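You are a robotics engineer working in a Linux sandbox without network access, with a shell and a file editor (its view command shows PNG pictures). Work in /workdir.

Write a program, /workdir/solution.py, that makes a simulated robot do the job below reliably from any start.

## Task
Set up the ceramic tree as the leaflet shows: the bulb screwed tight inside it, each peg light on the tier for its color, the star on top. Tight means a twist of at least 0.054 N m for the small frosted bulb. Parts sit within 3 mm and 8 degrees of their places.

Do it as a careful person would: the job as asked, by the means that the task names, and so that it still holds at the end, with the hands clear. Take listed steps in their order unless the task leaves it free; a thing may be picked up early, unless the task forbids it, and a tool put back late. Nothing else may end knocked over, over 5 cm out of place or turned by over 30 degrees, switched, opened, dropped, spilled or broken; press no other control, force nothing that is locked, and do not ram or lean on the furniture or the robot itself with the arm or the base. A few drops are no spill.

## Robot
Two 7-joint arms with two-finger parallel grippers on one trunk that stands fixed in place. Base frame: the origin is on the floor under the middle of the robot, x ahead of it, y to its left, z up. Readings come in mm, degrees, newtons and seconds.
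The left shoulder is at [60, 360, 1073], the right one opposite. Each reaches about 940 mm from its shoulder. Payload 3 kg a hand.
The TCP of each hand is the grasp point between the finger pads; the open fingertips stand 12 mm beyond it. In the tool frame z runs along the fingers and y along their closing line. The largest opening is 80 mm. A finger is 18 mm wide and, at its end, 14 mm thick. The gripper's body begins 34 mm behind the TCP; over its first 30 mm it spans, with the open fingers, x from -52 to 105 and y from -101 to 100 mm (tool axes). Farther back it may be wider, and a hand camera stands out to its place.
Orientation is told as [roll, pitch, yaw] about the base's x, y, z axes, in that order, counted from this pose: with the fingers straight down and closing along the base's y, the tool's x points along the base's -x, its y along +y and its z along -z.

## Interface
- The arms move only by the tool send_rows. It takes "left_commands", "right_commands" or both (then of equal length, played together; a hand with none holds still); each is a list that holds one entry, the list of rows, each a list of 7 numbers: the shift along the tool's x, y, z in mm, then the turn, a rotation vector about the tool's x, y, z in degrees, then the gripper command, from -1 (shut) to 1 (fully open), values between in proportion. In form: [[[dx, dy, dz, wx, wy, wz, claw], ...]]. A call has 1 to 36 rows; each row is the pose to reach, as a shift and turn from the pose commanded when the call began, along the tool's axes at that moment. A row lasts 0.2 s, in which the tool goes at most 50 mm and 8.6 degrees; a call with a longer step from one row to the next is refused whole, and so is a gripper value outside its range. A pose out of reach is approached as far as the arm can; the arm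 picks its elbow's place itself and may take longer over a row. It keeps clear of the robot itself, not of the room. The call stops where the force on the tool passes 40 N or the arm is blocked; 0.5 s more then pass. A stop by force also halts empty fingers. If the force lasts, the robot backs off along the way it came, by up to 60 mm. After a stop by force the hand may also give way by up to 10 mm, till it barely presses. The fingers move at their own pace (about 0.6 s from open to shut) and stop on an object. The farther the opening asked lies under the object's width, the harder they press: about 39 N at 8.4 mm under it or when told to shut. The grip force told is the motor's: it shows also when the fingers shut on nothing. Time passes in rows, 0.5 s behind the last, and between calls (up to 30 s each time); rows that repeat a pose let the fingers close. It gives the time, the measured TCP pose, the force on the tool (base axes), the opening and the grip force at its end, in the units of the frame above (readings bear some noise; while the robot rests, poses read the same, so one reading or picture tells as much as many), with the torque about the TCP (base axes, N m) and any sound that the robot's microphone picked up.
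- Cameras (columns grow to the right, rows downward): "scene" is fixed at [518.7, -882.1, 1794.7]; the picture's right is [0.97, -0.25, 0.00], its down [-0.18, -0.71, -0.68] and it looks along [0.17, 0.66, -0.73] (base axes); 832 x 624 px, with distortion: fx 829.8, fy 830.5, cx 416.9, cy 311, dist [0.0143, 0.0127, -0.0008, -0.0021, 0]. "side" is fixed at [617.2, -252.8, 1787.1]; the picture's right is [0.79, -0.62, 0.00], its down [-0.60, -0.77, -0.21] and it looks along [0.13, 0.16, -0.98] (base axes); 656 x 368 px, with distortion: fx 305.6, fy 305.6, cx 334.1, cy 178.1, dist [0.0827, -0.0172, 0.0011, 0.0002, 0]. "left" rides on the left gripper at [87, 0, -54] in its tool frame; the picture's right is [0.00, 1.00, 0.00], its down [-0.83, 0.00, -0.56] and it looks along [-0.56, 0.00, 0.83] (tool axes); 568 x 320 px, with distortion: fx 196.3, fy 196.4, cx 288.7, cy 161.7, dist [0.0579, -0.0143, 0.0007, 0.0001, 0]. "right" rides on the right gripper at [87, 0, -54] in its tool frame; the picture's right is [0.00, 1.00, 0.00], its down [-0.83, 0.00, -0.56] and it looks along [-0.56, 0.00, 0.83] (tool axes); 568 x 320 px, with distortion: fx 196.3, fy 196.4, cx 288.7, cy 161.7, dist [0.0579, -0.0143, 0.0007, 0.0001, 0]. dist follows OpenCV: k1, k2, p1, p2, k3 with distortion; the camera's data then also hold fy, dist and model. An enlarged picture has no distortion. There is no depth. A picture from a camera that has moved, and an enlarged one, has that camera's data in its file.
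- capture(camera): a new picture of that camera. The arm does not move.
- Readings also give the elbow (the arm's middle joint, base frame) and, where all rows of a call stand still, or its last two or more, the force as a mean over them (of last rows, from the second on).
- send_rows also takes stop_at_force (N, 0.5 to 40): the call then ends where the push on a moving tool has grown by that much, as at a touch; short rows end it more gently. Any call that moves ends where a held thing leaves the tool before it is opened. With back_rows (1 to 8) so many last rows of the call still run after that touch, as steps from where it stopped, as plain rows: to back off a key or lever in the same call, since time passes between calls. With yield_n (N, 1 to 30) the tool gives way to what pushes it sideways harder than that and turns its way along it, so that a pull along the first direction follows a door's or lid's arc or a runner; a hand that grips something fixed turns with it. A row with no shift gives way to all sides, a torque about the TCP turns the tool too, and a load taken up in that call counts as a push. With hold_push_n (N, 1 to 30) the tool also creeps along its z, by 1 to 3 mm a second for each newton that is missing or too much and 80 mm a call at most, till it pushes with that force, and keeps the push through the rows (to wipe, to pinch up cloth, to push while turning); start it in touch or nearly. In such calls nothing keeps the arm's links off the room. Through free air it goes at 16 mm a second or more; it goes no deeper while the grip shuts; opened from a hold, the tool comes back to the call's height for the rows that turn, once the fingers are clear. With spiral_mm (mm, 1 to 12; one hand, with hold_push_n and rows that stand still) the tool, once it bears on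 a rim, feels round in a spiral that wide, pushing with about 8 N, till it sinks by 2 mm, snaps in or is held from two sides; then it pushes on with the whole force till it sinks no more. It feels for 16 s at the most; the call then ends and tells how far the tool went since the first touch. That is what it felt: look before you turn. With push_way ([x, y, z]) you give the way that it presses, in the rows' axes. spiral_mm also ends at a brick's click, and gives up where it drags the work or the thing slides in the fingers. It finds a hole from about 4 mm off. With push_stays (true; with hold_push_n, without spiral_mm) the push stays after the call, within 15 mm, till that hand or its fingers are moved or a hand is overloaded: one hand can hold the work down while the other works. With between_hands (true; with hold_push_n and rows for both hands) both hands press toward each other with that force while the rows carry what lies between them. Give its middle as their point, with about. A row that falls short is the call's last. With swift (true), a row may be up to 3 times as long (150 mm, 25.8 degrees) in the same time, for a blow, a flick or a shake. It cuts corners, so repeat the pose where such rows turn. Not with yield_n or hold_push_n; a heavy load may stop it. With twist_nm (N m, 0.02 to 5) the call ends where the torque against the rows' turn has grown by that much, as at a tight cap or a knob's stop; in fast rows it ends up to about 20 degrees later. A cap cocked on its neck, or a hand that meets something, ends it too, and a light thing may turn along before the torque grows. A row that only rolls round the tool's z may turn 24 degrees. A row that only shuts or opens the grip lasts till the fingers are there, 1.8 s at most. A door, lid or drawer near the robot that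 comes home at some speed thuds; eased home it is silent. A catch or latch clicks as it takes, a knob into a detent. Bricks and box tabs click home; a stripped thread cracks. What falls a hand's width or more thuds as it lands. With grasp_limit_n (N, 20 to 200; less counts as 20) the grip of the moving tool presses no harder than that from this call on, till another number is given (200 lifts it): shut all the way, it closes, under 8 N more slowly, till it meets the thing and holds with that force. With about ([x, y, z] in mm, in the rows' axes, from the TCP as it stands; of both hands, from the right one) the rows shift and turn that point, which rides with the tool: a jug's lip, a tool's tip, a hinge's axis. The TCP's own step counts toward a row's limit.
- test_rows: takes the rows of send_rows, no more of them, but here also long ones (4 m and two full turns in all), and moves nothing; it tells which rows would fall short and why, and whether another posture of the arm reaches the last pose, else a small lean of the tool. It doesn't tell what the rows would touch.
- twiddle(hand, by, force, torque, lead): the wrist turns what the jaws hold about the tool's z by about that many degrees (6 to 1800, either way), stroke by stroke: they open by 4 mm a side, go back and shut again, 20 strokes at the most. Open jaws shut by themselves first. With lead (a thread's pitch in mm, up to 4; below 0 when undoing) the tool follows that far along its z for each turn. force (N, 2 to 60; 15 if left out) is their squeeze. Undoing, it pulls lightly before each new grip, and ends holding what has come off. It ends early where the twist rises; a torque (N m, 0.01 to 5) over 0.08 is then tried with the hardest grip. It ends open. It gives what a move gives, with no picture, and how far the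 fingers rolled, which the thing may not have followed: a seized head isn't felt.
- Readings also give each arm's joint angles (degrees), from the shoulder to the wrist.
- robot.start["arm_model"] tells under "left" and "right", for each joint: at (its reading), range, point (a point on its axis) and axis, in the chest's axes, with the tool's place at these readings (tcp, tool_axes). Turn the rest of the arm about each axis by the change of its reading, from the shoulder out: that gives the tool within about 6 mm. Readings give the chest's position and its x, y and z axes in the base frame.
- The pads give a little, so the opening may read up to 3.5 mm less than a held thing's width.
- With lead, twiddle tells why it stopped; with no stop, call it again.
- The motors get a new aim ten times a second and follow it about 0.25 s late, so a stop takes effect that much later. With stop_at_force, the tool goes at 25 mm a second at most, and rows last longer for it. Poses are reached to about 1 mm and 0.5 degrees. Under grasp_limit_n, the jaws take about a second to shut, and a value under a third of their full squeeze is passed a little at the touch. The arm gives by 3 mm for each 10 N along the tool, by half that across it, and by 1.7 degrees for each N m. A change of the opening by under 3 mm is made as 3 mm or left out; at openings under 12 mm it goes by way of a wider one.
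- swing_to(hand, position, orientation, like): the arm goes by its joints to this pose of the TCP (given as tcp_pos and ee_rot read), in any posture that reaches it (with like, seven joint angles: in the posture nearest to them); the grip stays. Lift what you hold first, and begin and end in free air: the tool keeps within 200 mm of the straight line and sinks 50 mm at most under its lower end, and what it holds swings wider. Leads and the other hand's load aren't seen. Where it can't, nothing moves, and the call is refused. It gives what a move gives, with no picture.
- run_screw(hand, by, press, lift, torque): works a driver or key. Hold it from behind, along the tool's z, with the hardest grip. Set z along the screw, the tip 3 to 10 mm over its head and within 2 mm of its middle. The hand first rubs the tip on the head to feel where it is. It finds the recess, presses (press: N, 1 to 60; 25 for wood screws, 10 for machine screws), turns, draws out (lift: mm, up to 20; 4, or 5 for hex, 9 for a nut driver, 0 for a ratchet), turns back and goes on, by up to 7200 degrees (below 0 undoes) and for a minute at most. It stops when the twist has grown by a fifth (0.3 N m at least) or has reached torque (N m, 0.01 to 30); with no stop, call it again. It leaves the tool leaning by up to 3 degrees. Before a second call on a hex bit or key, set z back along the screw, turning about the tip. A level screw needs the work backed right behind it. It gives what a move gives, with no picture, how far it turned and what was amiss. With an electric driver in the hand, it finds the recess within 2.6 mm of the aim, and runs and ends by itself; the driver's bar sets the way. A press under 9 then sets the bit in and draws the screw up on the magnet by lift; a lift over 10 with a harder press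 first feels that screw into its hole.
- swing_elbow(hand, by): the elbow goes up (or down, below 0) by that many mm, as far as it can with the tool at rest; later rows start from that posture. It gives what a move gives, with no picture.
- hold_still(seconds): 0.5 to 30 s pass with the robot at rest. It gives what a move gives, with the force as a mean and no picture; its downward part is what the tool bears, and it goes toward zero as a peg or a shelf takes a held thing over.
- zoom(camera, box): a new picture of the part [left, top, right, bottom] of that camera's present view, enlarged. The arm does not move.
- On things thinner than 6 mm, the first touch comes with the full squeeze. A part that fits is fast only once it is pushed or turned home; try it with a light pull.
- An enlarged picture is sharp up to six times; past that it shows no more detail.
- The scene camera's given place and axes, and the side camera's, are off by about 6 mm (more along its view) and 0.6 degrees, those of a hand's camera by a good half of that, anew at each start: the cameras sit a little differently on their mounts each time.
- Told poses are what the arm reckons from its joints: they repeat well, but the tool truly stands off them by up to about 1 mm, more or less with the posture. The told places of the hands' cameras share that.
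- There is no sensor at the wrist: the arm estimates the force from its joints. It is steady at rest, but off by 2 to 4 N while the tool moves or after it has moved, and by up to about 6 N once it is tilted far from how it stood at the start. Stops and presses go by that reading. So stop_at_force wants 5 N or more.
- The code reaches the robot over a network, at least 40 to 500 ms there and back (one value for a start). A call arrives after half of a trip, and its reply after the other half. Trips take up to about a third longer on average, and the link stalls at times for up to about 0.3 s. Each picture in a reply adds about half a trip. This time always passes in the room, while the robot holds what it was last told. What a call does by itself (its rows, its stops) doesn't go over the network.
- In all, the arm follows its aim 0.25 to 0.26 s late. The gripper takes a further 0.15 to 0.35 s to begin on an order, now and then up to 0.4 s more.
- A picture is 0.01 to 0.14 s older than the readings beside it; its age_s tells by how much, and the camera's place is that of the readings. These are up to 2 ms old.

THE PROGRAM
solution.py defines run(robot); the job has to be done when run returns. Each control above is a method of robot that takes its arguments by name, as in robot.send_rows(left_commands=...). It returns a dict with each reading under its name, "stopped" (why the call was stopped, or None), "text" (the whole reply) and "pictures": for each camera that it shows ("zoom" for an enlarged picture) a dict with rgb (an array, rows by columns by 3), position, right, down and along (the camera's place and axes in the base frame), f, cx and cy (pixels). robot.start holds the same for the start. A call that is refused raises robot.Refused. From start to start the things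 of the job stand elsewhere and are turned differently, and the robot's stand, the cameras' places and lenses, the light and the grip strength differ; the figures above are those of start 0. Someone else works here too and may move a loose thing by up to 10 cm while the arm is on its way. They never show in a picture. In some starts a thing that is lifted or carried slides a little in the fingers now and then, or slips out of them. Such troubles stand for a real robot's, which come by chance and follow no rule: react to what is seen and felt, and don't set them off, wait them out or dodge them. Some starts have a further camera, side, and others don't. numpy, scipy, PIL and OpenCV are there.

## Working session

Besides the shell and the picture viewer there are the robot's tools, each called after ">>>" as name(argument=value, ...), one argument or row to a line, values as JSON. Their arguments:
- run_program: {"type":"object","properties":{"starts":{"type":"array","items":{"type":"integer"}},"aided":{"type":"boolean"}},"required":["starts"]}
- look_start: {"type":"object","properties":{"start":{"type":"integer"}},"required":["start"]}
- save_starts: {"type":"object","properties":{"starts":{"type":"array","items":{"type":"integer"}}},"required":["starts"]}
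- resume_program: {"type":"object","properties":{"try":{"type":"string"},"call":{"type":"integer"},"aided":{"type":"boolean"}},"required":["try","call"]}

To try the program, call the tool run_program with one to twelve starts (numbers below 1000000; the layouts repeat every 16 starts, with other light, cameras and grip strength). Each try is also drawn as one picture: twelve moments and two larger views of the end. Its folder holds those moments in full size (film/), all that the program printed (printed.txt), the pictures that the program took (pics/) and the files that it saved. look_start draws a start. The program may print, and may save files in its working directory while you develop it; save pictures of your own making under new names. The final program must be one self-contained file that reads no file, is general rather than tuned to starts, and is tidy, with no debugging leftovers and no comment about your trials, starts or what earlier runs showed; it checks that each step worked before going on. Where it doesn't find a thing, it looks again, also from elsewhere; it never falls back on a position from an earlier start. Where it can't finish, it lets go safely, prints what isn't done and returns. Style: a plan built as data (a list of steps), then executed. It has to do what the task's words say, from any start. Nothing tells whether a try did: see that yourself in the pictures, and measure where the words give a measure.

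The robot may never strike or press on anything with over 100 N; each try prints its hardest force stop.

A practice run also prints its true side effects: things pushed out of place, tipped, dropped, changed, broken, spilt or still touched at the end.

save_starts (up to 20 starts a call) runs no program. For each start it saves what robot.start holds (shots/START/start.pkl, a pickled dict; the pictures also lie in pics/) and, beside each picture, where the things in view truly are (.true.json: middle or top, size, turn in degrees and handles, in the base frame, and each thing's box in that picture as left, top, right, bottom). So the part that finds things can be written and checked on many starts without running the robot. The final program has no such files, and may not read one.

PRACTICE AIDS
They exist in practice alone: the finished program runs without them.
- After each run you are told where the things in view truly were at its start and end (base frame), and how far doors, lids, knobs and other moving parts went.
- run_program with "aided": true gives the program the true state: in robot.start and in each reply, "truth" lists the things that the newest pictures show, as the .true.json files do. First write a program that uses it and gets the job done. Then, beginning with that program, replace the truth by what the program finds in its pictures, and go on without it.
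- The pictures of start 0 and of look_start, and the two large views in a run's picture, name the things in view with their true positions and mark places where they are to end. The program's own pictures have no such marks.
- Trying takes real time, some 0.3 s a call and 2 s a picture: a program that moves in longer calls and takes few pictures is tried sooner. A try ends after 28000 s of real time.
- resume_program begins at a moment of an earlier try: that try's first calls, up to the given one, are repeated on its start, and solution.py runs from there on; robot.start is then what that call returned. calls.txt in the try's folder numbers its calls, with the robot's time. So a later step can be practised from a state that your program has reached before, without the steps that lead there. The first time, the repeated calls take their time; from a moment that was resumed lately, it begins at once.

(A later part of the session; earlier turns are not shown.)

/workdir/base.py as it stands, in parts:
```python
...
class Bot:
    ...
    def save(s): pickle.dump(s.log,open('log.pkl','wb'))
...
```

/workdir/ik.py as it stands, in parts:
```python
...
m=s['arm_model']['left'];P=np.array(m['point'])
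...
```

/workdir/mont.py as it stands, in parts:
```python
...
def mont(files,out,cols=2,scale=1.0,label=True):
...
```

```bash
cd /workdir && ls && cat base.py && cat p6.py && cat dump.py mont.py && ls runs
```

```text
base.py
dump.py
g1.py
g2.py
g3.py
g4.py
g5.py
g6.py
ik.py
mont.py
p1.py
p2.py
p3.py
p4.py
p5.py
p6.py
pics
runs
shots
solution.py
start0
tmp
import numpy as np, pickle, cv2
from scipy.spatial.transform import Rotation as Rot
R0=np.diag([-1.,1.,-1.])
def e2R(e): return Rot.from_euler('xyz',e,degrees=True).as_matrix()@R0
def R2e(R): return Rot.from_matrix(R@R0).as_euler('xyz',degrees=True)
def unit(v): v=np.asarray(v,float); return v/np.linalg.norm(v)
def Rz(a): return Rot.from_euler('z',a,degrees=True).as_matrix()
def Ry(a): return Rot.from_euler('y',a,degrees=True).as_matrix()
def Rx(a): return Rot.from_euler('x',a,degrees=True).as_matrix()
def camR(p): return np.array([p['right'],p['down'],p['along']],float).T
def proj(p,X):
    X=np.atleast_2d(np.asarray(X,float)); c=(X-np.array(p['position']))@camR(p)
    x=c[:,0]/c[:,2];y=c[:,1]/c[:,2]
    if 'dist' in p:
        k1,k2,p1,p2,k3=p['dist'];r2=x*x+y*y;s=1+k1*r2+k2*r2*r2
        x,y=x*s+2*p1*x*y+p2*(r2+2*x*x),y*s+p1*(r2+2*y*y)+2*p2*x*y
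    return np.c_[x*p['f']+p['cx'],y*p.get('fy',p['f'])+p['cy']]
def ray(p,uv):
    uv=np.atleast_2d(np.asarray(uv,float))
    K=np.array([[p['f'],0,p['cx']],[0,p.get('fy',p['f']),p['cy']],[0,0,1]])
    n=cv2.undistortPoints(uv.reshape(-1,1,2),K,np.array(p.get('dist',np.zeros(5)),float)).reshape(-1,2)
    d=np.c_[n,np.ones(len(n))]@camR(p).T
    return d/np.linalg.norm(d,axis=1)[:,None]
class Bot:
    def __init__(s,robot):
        s.r=robot; s.last=robot.start; s.claw={h:min(1,s.last[h+'_width']/40-1) for h in('left','right')}; s.log=[]; s.full=dict(robot.start['pictures'])
    def pose(s,h): return np.array(s.last[h+'_tcp_pos'],float),e2R(s.last[h+'_ee_rot'])
    def keep(s,r):
        if 'clock' in r: s.last=r
        if r.get('stopped'): print('STOP',r['stopped'])
        return r
    def go(s,h,p=None,R=None,w=None,step=40,turn=8,hold=0,**k):
        p0,Ra=s.pose(h)
        p=p0 if p is None else np.array(p,float); R=Ra if R is None else R
        if w is not None: s.claw[h]=w/40-1
        d=Ra.T@(p-p0); rv=Rot.from_matrix(Ra.T@R).as_rotvec(degrees=True)
        n=int(max(1,np.ceil(np.linalg.norm(d)/step),np.ceil(np.linalg.norm(rv)/turn)))
        m=min(n,36-hold)
        rows=[[*(d*min(i,m)/n),*(rv*min(i,m)/n),s.claw[h]] for i in range(1,m+1+hold)]
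        r=s.keep(s.r.send_rows(**{h+'_commands':[[[float(x) for x in q] for q in rows]]},**k))
        if m<n and not r.get('stopped'): return s.go(h,p,R,w,step,turn,hold,**k)
        return r
    def swing(s,h,p,R,like=None):
        k={} if like is None else {'like':[float(x) for x in like]}
        return s.keep(s.r.swing_to(hand=h,position=[float(x) for x in p],orientation=[float(x) for x in R2e(R)],**k))
    def shot(s,cam,box=None,tag=''):
        r=s.r.capture(camera=cam) if box is None else s.r.zoom(camera=cam,box=[int(round(b)) for b in box])
        p=r['pictures'][cam if box is None else 'zoom']
        if box is None: s.full[cam]=p
        s.log.append(dict(tag=tag,cam=cam,box=box,pic=p,state={k:v for k,v in s.last.items() if k not in('pictures','text')},truth=r.get('truth')))
        return p
    def campic(s,cam):
        if cam not in s.full: s.shot(cam)
        p=dict(s.full[cam])
        if cam in('left','right'):
            t,R=s.pose(cam); p['position']=t+R@[87,0,-54]
            p['right']=R@[0,1,0];p['down']=R@[-.8266,0,-.5628];p['along']=R@[-.5628,0,.8266]
        return p
    def zoom_at(s,cam,X,size,tag=''):
        p=s.campic(cam); u,v=proj(p,X)[0]; H,W=p['rgb'].shape[:2]
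        d=(np.array(X)-p['position'])@np.array(p['along']); hh=max(size*p['f']/d/2,H/12); hw=hh*W/H
        hh=min(hh,H/2);hw=min(hw,W/2)
        u=np.clip(u,hw,W-hw);v=np.clip(v,hh,H-hh)
        return s.shot(cam,[u-hw,v-hh,u+hw,v+hh],tag)
    def show(s,h,t=''):
        r=s.last; print(t,h,r['clock'],r[h+'_tcp_pos'],r[h+'_ee_rot'],'F',r[h+'_contact_force'],'T',r[h+'_ft_torque'],'w',r[h+'_width'],r[h+'_gripper_force'],'q',r[h+'_joint angles'])
    def save(s): pickle.dump(s.log,open('log.pkl','wb'))
    def truth(s,name): return [t for t in s.last['truth'] if name in t['name']]
def TR(az,th): return Rz(az)@Ry(-th)@R0
Z=np.array([0,0,1.])
def tell(b,*names):
    print('   truth',[(t['name'].split()[-1],t['centre'],t['yaw'],t['tilt'],t['foot_top_z']) for n in names for t in b.truth(n)])
def weigh(b,h,t=''):
    b.keep(b.r.hold_still(seconds=1)); b.show(h,t)
def txt(r): print('   |',' ; '.join(l for l in r['text'].split('\n') if not l.startswith(('left_','right_','chest','clock'))))
def run(robot):
    b=Bot(robot)
    try:
        for h,s in (('right',-1),('left',1)):
            t,R=b.pose(h); b.go(h,[min(t[0],560),t[1],1100]); b.go(h,[480,s*400,1100],TR(0,0),w=50,hold=3)
        for h,s in (('right',-1),('left',1)):
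            b.go(h,[600,s*330,1100],TR(0,0),hold=1)
            b.shot(h,[194,196,384,303],'fing')
            b.shot(h,[133,34,445,210],'wide')
            b.go(h,[600,s*110,1100],TR(0,0),hold=1); b.shot(h,[133,34,445,210],'wide')
            b.go(h,[730,s*200,1080],TR(0,-12),hold=1); b.shot(h,[133,34,445,210],'wide'); b.show(h)
            b.go(h,[480,s*400,1100],TR(0,0))
    finally: b.save()
import sys,pickle,glob
from PIL import Image
from mont import mont
run=glob.glob(f'runs/{sys.argv[1]}_*')[0]
L=pickle.load(open(run+'/log.pkl','rb'))
sel=eval(sys.argv[2]) if len(sys.argv)>2 else range(len(L))
outs=[]
for i in sel:
    e=L[i];f=f"tmp/{i}_{e['tag']}.png";im=Image.fromarray(e['pic']['rgb'])
    if im.width>568: im=im.resize((int(im.width*320/im.height),320),Image.LANCZOS)
    im.save(f);outs.append(f)
mont(outs,'tmp/m.png',int(sys.argv[3]) if len(sys.argv)>3 else 3,float(sys.argv[4]) if len(sys.argv)>4 else 1)
print(len(L),[e['tag'] for e in L])
import sys
from PIL import Image, ImageDraw
def mont(files,out,cols=2,scale=1.0,label=True):
    ims=[Image.open(f).convert('RGB') for f in files]
    ims=[i.resize((int(i.width*scale),int(i.height*scale)),Image.LANCZOS) for i in ims]
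    w=max(i.width for i in ims);h=max(i.height for i in ims)
    rows=(len(ims)+cols-1)//cols
    W=Image.new('RGB',(w*cols,h*rows))
    for k,i in enumerate(ims):
        if label:
            d=ImageDraw.Draw(i); t=files[k].split('/')[-1]; d.rectangle([0,0,7*len(t),12],fill=(0,0,0)); d.text((2,0),t,fill=(255,255,0))
        W.paste(i,((k%cols)*w,(k//cols)*h))
    W.save(out)
if __name__=='__main__':
    mont(sys.argv[4:],sys.argv[1],int(sys.argv[2]),float(sys.argv[3]))
002_start5
003_start5
004_start5
005_start7
006_start7
007_start7
008_start7
009_start7
010_start7
011_start7
012_start7
013_start0
013_start1
013_start10
013_start14
013_start15
013_start2
013_start21
013_start27
013_start29
013_start4
013_start8
013_start9
```

```bash
cd /workdir && cat > d2.py <<'E'
import sys,pickle
from PIL import Image
from mont import mont
outs=[]
for s in sys.argv[1].split(','):
    L=pickle.load(open(f'runs/013_start{s}/log.pkl','rb'))
    for i in eval(sys.argv[2]):
        e=L[i];f=f"tmp/s{s}_{i}_{e['tag']}.png";Image.fromarray(e['pic']['rgb']).save(f);outs.append(f)
mont(outs,'tmp/m.png',int(sys.argv[3]),float(sys.argv[4]))
E
python3 d2.py 0 "range(8)" 3 1; cat ik.py | head -60
```

```text
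from base import *
s=pickle.load(open('shots/0/start.pkl','rb'))
m=s['arm_model']['left'];P=np.array(m['point'])
print([np.linalg.norm(P[3]-P[1]),np.linalg.norm(P[5]-P[3]),np.linalg.norm(np.array(m['tcp'])[:2]-P[5][:2]),P[5][2]-m['tcp'][2]])
```

View /workdir/tmp/m.png

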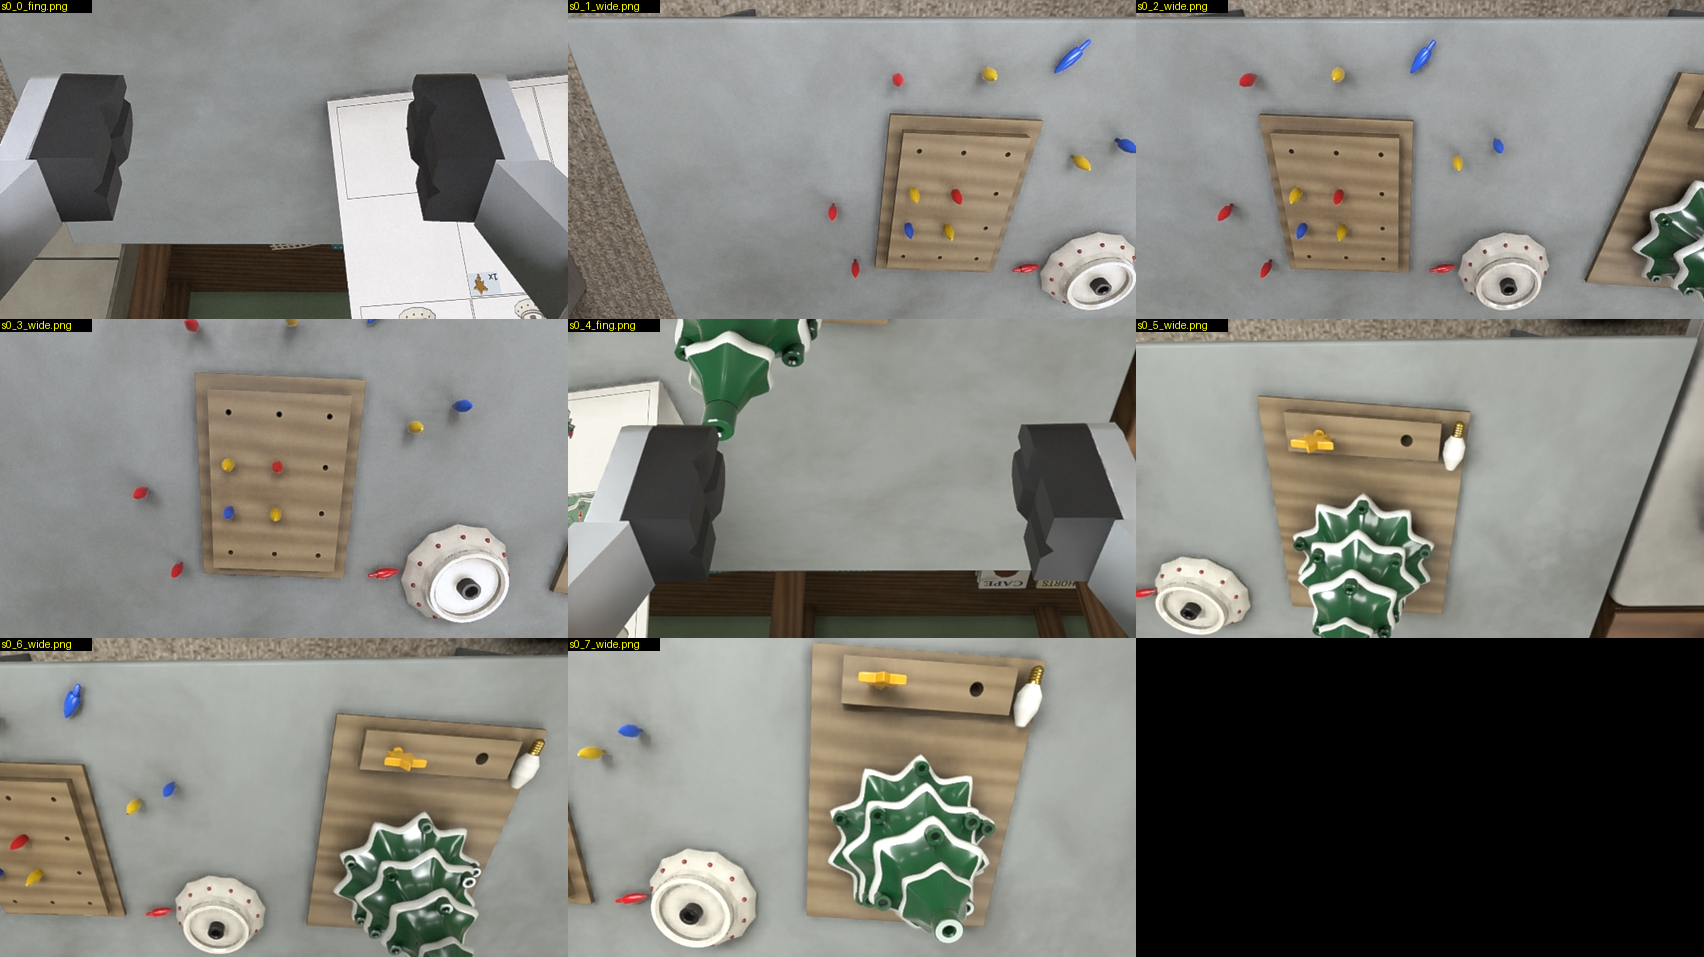

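```bash
cd /workdir && python3 d2.py 1,2,4,8,9,10,14,15,21,27,29 "[2,6]" 4 0.85
```

```text
(no output)
```

View /workdir/tmp/m.png

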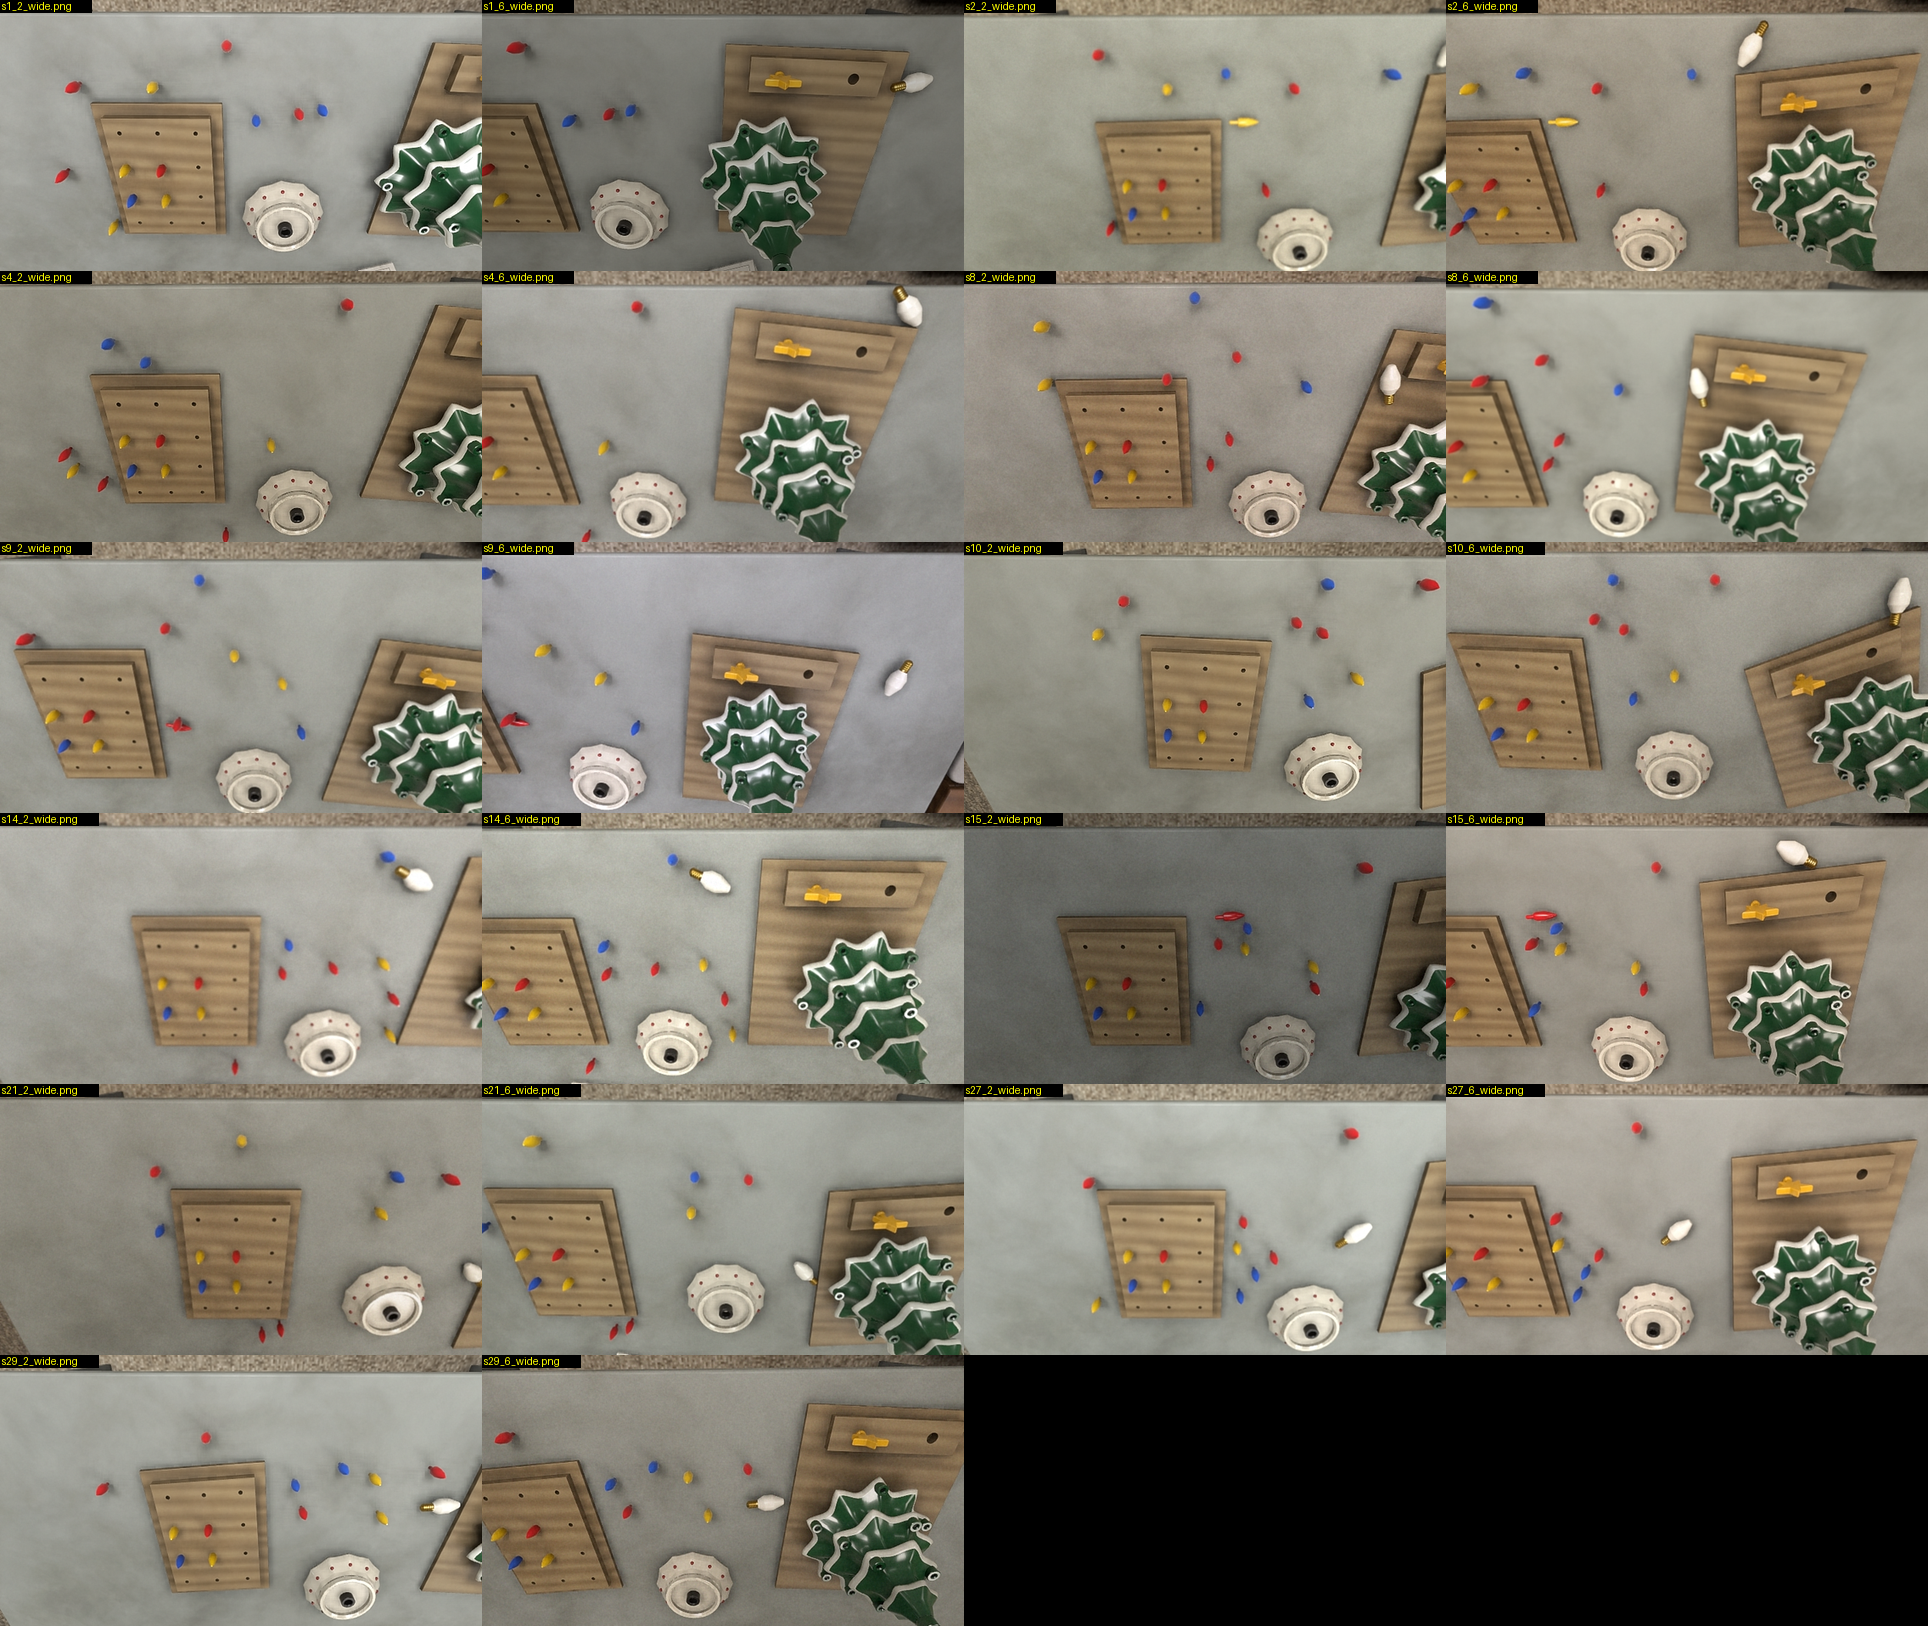

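```bash
cd /workdir && cat g4.py; echo ------; cat g5.py; echo ------; cat g6.py; python3 -c "
import numpy as np,pickle
np.set_printoptions(precision=2,suppress=True,linewidth=150)
print(np.load('tmp/fit.npy'))
L=pickle.load(open('runs/004_start5/log.pkl','rb'))
print([(i,e['tag'],round(e['pic']['f'])) for i,e in enumerate(L)])
L=pickle.load(open('runs/012_start7/log.pkl','rb'))
print([(i,e['tag'],round(e['pic']['f'])) for i,e in enumerate(L)])
L=pickle.load(open('runs/006_start7/log.pkl','rb'))
print([(i,e['tag'],round(e['pic']['f'])) for i,e in enumerate(L)])
L=pickle.load(open('runs/013_start0/log.pkl','rb'))
for t in L[6]['truth'] or []:
    if 'light' not in t['name']: print(t)
"
```

```text
from g3 import *
np.set_printoptions(precision=2,suppress=True)
x=np.r_[781,361,77,800,57.18,57.5,845,47.7,39,888,33,956,np.zeros(6)]
s=least_squares(lambda x:np.r_[res(x),x[12:15]/3,x[15:]/.4,(x[11]-956)/.5],x,loss='soft_l1',f_scale=0.3)
print(s.x,np.std(s.fun));np.save('tmp/fit.npy',s.x)
r=res(s.x).reshape(-1,2);k=0
for i,d in obs.items():
    print(i,end=': ')
    for t,pts in d.items():
        for u in pts: print(t,r[k],end=' ');k+=1
    print()
------
from g3 import *
from PIL import Image, ImageDraw
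x=np.load('tmp/fit.npy');outs=[]
for i in [20,21,29,30,19,28]:
    p=cor(L[i]['pic'],x[12:]);S=1.5
    im=Image.fromarray(p['rgb']).resize((int(568*S),int(319*S)),Image.LANCZOS);d=ImageDraw.Draw(im)
    rt=np.array(p['right'])
    for r in range(-100,101,10):
        for z in range(0,201,10):
            u,v=(proj(p,np.array([x[0],x[1],759+z])+rt*r)[0]+.5)*S-.5
            d.ellipse([u-1,v-1,u+1,v+1],fill=(255,0,0))
            if r==0: d.text((u+2,v-5),str(z),fill=(255,255,0))
            elif z in(50,100,150) and i not in(19,28): d.text((u+2,v-5),str(r),fill=(0,255,255))
    im.save(f'tmp/g{i}.png');outs.append(f'tmp/g{i}.png')
from mont import mont
mont(outs,'tmp/m.png')
------
from base import *
np.set_printoptions(precision=1,suppress=True,linewidth=200)
L=pickle.load(open('runs/006_start7/log.pkl','rb'))
S=1704/1680
def T(u,v): return np.array([(u*S)%568,(v*S)%320])
def plane(i,pts,O,a,b):
    p=L[i]['pic'];n=np.cross(a,b);out=[]
    for q in pts:
        d=ray(p,T(*q))[0];X=p['position']+d*((O-p['position'])@n)/(d@n);out.append([(X-O)@a,(X-O)@b])
    return np.array(out)
Z=np.array([0,0,1.])
def mer(i,O): 
    v=unit(np.r_[(O-L[i]['pic']['position'])[:2],0]);return np.cross(Z,v)
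O=np.array([679,-16,750.]);print('peg',plane(7,[(817,663),(838,663),(811,670),(843,670),(811,729),(844,729),(795,731),(860,731),(789,752),(866,752),(787,803),(867,803),(798,862),(856,862),(821,919),(833,919)],O,mer(7,O),Z).tolist())
O=np.array([707,73,761.]);a=Rz(98)@[1,0,0];b=np.cross(a,unit(O-L[1]['pic']['position']));b=unit(b)
print('bulb',plane(1,[(692,168),(698,147),(703,195),(772,104),(787,219),(835,96),(848,213),(886,118),(892,179),(950,110),(957,167),(974,140)],O,a,b))
O=np.array([862,97,750.]);print('stand',plane(3,[(61,390),(486,402),(121,497),(422,490),(127,525),(417,527),(237,545),(308,546)],O,mer(3,O),Z))
print(plane(4,[(626,448),(1035,450),(629,486),(1036,487),(781,511),(881,511),(798,512),(864,512),(645,487),(1020,487),(660,478),(1003,478)],O,mer(4,O),Z))
O=np.array([627,320,762.]);a=Rz(-99)@[1,0,0];print('star',plane(5,[(1365,392),(1423,392),(1366,400),(1422,400),(1375,425),(1414,425),(1335,423),(1456,430),(1289,540),(1499,545),(1395,619),(1396,458),(1353,490),(1440,493)],O,a,Z))
st=L[20]['state'];t=np.array(st['right_tcp_pos']);R=e2R(st['right_ee_rot'])
print('hand',plane(20,[(1422,1915),(1450,1915),(1404,1983),(1463,1983),(1250,2047),(1287,2074),(1245,2142),(1206,2112),(1274,2096),(1262,2120),(1380,2142),(1372,2166),(1495,2055),(1543,2055),(1499,2143),(1547,2143)],t,R[:,0],R[:,2]))
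# red dots and socket of the stand by triangulation
def tri(obs):
    A=np.zeros((3,3));b=np.zeros(3)
    for i,q in obs:
        p=L[i]['pic'];d=ray(p,T(*q))[0];M=np.eye(3)-np.outer(d,d);A+=M;b+=M@p['position']
    return np.linalg.solve(A,b)
O=np.array([862,97,750.])
for o in [[(2,(1378,17)),(3,(230,399))],[(2,(1461,29)),(3,(343,402))],[(2,(1300,46)),(3,(134,416))],[(2,(1522,74)),(3,(427,423))],[(2,(1397,195)),(3,(273,546))]]:
    X=tri(o)-O;print(X,np.hypot(*X[:2]),np.degrees(np.arctan2(X[1],X[0])))
print(plane(2,[(1365,196),(1430,196),(1375,196),(1419,196),(1380,196),(1413,196)],O+[0,0,48],mer(2,O),np.cross(Z,mer(2,O))))
print(plane(2,[(1269,185),(1525,190),(1279,185),(1515,190)],O+[0,0,43],mer(2,O),np.cross(Z,mer(2,O))))
[780.69 361.86  77.88 797.3   57.14  57.77 843.14  47.9   39.02 887.16  33.07 955.96  -0.72   1.14   0.52  -0.15  -0.06  -0.14]
[(0, 'g0_20', 1555), (1, 'g0_20', 3734), (2, 'g90_20', 1555), (3, 'g90_20', 3734), (4, 'g90_80', 1555), (5, 'g90_80', 3734), (6, 'g180_20', 1555), (7, 'g180_20', 3734), (8, 'g-90_20', 1555), (9, 'g-90_20', 3734), (10, 't0_35', 381), (11, 't0_35', 709), (12, 't0_35', 875), (13, 't50_35', 384), (14, 't50_35', 712), (15, 't50_35', 875), (16, 't-50_35', 381), (17, 't-50_35', 710), (18, 't-50_35', 875), (19, 't0_10', 379), (20, 't0_10', 770), (21, 't0_10', 810), (22, 't0_60', 413), (23, 't0_60', 732), (24, 't0_60', 981), (25, 't-60_60', 410), (26, 't-60_60', 724), (27, 't-60_60', 981), (28, 't-90_20', 381), (29, 't-90_20', 743), (30, 't-90_20', 850), (31, 't90_20', 381), (32, 't90_20', 743), (33, 't90_20', 841)]
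[(0, '', 196), (1, 'held', 336), (2, '', 196), (3, 'pre', 617), (4, 'at', 620), (5, 'inhand', 620), (6, 'hover', 615), (7, 'in', 615), (8, 'free', 831), (9, 'pre', 610), (10, 'at', 627), (11, 'inhand', 620), (12, 'hover', 613), (13, 'in', 609), (14, 'free', 837)]
[(0, 'bulb', 1064), (1, 'bulb', 1064), (2, 'stand', 624), (3, 'stand', 837), (4, 'stand', 1178), (5, 'star', 795), (6, 'star', 884), (7, 'peg', 1178), (8, 'peg', 1141), (9, 'f80', 196), (10, 'f80', 1008), (11, 'f80', 1008), (12, 'f40', 196), (13, 'f40', 1012), (14, 'f40', 1012), (15, 'f12', 196), (16, 'f12', 1005), (17, 'leaf', 196), (18, 'leaf', 1178), (19, 'hand', 570), (20, 'hand', 712)]
{'name': 'white tree stand', 'centre': [854.0, 13.0, 774.0], 'size': [132.0, 132.0, 48.0], 'yaw': 37.0, 'tilt': 0, 'foot_top_z': [750.0, 798.0]}
{'name': 'green ceramic tree', 'centre': [774.0, 255.0, 857.0], 'size': [172.0, 166.0, 197.0], 'yaw': -95.0, 'tilt': 0, 'foot_top_z': [759.0, 956.0]}
{'name': 'gold tree star', 'centre': [622.0, 222.0, 791.0], 'size': [42.0, 12.0, 59.0], 'yaw': -95.0, 'tilt': 0, 'foot_top_z': [762.0, 821.0]}
{'name': 'small frosted bulb', 'centre': [637.0, 363.0, 770.0], 'size': [22.0, 22.0, 53.0], 'yaw': 170.0, 'tilt': 90, 'foot_top_z': [759.0, 781.0]}
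```

```bash
cd /workdir && cat g3.py | head -40; python3 dump.py 004 "[11,12,14,17,20,21,23,24,26,29,30,32]" 3 1.1
```

```text
from base import *
from scipy.optimize import least_squares
L=pickle.load(open('runs/004_start5/log.pkl','rb'))
obs={10:{0:[(193,94),(374,42)],1:[(223,95),(348,93)],2:[(319,155),(230,186)],3:[(289,288)]},
11:{2:[(916,35),(753,95)],3:[(861,286)]},12:{0:[(1210,126),(1627,7)],1:[(1280,132),(1568,122)],2:[(1499,263)]},
13:{0:[(210,352),(345,335),(379,423)],1:[(291,395),(210,455),(365,457)],2:[(244,482),(346,499)],3:[(289,608)]},
14:{2:[(779,370),(967,400)],3:[(862,606)]},15:{0:[(1636,470)],1:[(1436,408),(1250,541),(1606,547)],2:[(1331,603)]},
16:{0:[(189,704),(387,704)],1:[(273,712),(210,778),(367,765)],2:[(261,790),(345,826)],3:[(288,924)]},
17:{2:[(808,668),(962,732)],3:[(857,918)]},18:{0:[(1201,696),(1651,700)],1:[(1398,718),(1253,870),(1611,836)],2:[(1369,897)]},
22:{0:[(251,29),(365,61),(196,121)],1:[(229,92),(344,88),(230,175)],2:[(317,126)],3:[(289,243)]},23:{2:[(911,27),(755,116)],3:[(861,237)]},
24:{0:[(1212,142)],1:[(1286,76),(1562,62),(1291,269)],2:[(1499,150)]},25:{0:[(270,341),(372,395),(193,422)],1:[(260,389),(361,439)],2:[(253,445),(345,487)],3:[(287,560)]},
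26:{2:[(797,350),(961,425)],3:[(858,552)]},27:{0:[(1206,414),(1632,351)],1:[(1364,335),(1606,453)],2:[(1346,471),(1568,572)]},
33:{0:[(1194,1042),(1654,1028)],1:[(1276,1137),(1565,1130)]},30:{0:[(1229,790),(1628,776)],1:[(1271,810),(1564,803)]}}
def cor(p,c):
    q=dict(p);R=camR(p);q['position']=np.array(p['position'])+R@c[:3];R=R@Rot.from_rotvec(c[3:],degrees=True).as_matrix()
    q['right'],q['down'],q['along']=R.T;return q
N=[5,4,3,1]
def holes(x,t):
    if t==3: return np.array([[x[0],x[1],x[11]]])
    r,z,a=x[2+3*t:5+3*t];a=np.radians(a+np.arange(N[t])*360/N[t]);return np.c_[x[0]+r*np.cos(a),x[1]+r*np.sin(a),np.full(N[t],z)]
def res(x):
    o=[]
    for i,d in obs.items():
        p=cor(L[i]['pic'],x[12:18])
        for t,pts in d.items():
            H=holes(x,t);uv=proj(p,H);dep=(H-p['position'])@p['along']
            for u in pts:
                u=np.array([u[0]%568,u[1]%319]);k=np.argmin(np.linalg.norm(uv-u,axis=1));o+=list((uv[k]-u)*dep[k]/p['f'])
    return np.array(o)
if __name__=='__main__':
    best=None;rng=np.random.default_rng(0)
    for it in range(25):
        x=np.r_[781,361,75,800,rng.uniform(0,72),60,845,rng.uniform(0,90),40,890,rng.uniform(0,120),956,np.zeros(6)]
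        s=least_squares(res,x,loss='soft_l1',max_nfev=30)
        if best is None or s.cost<best.cost: best=s
    np.set_printoptions(precision=2,suppress=True);print(best.x,np.std(best.fun),np.abs(best.fun).max());np.save('tmp/fit.npy',best.x)
34 ['g0_20', 'g0_20', 'g90_20', 'g90_20', 'g90_80', 'g90_80', 'g180_20', 'g180_20', 'g-90_20', 'g-90_20', 't0_35', 't0_35', 't0_35', 't50_35', 't50_35', 't50_35', 't-50_35', 't-50_35', 't-50_35', 't0_10', 't0_10', 't0_10', 't0_60', 't0_60', 't0_60', 't-60_60', 't-60_60', 't-60_60', 't-90_20', 't-90_20', 't-90_20', 't90_20', 't90_20', 't90_20']
```

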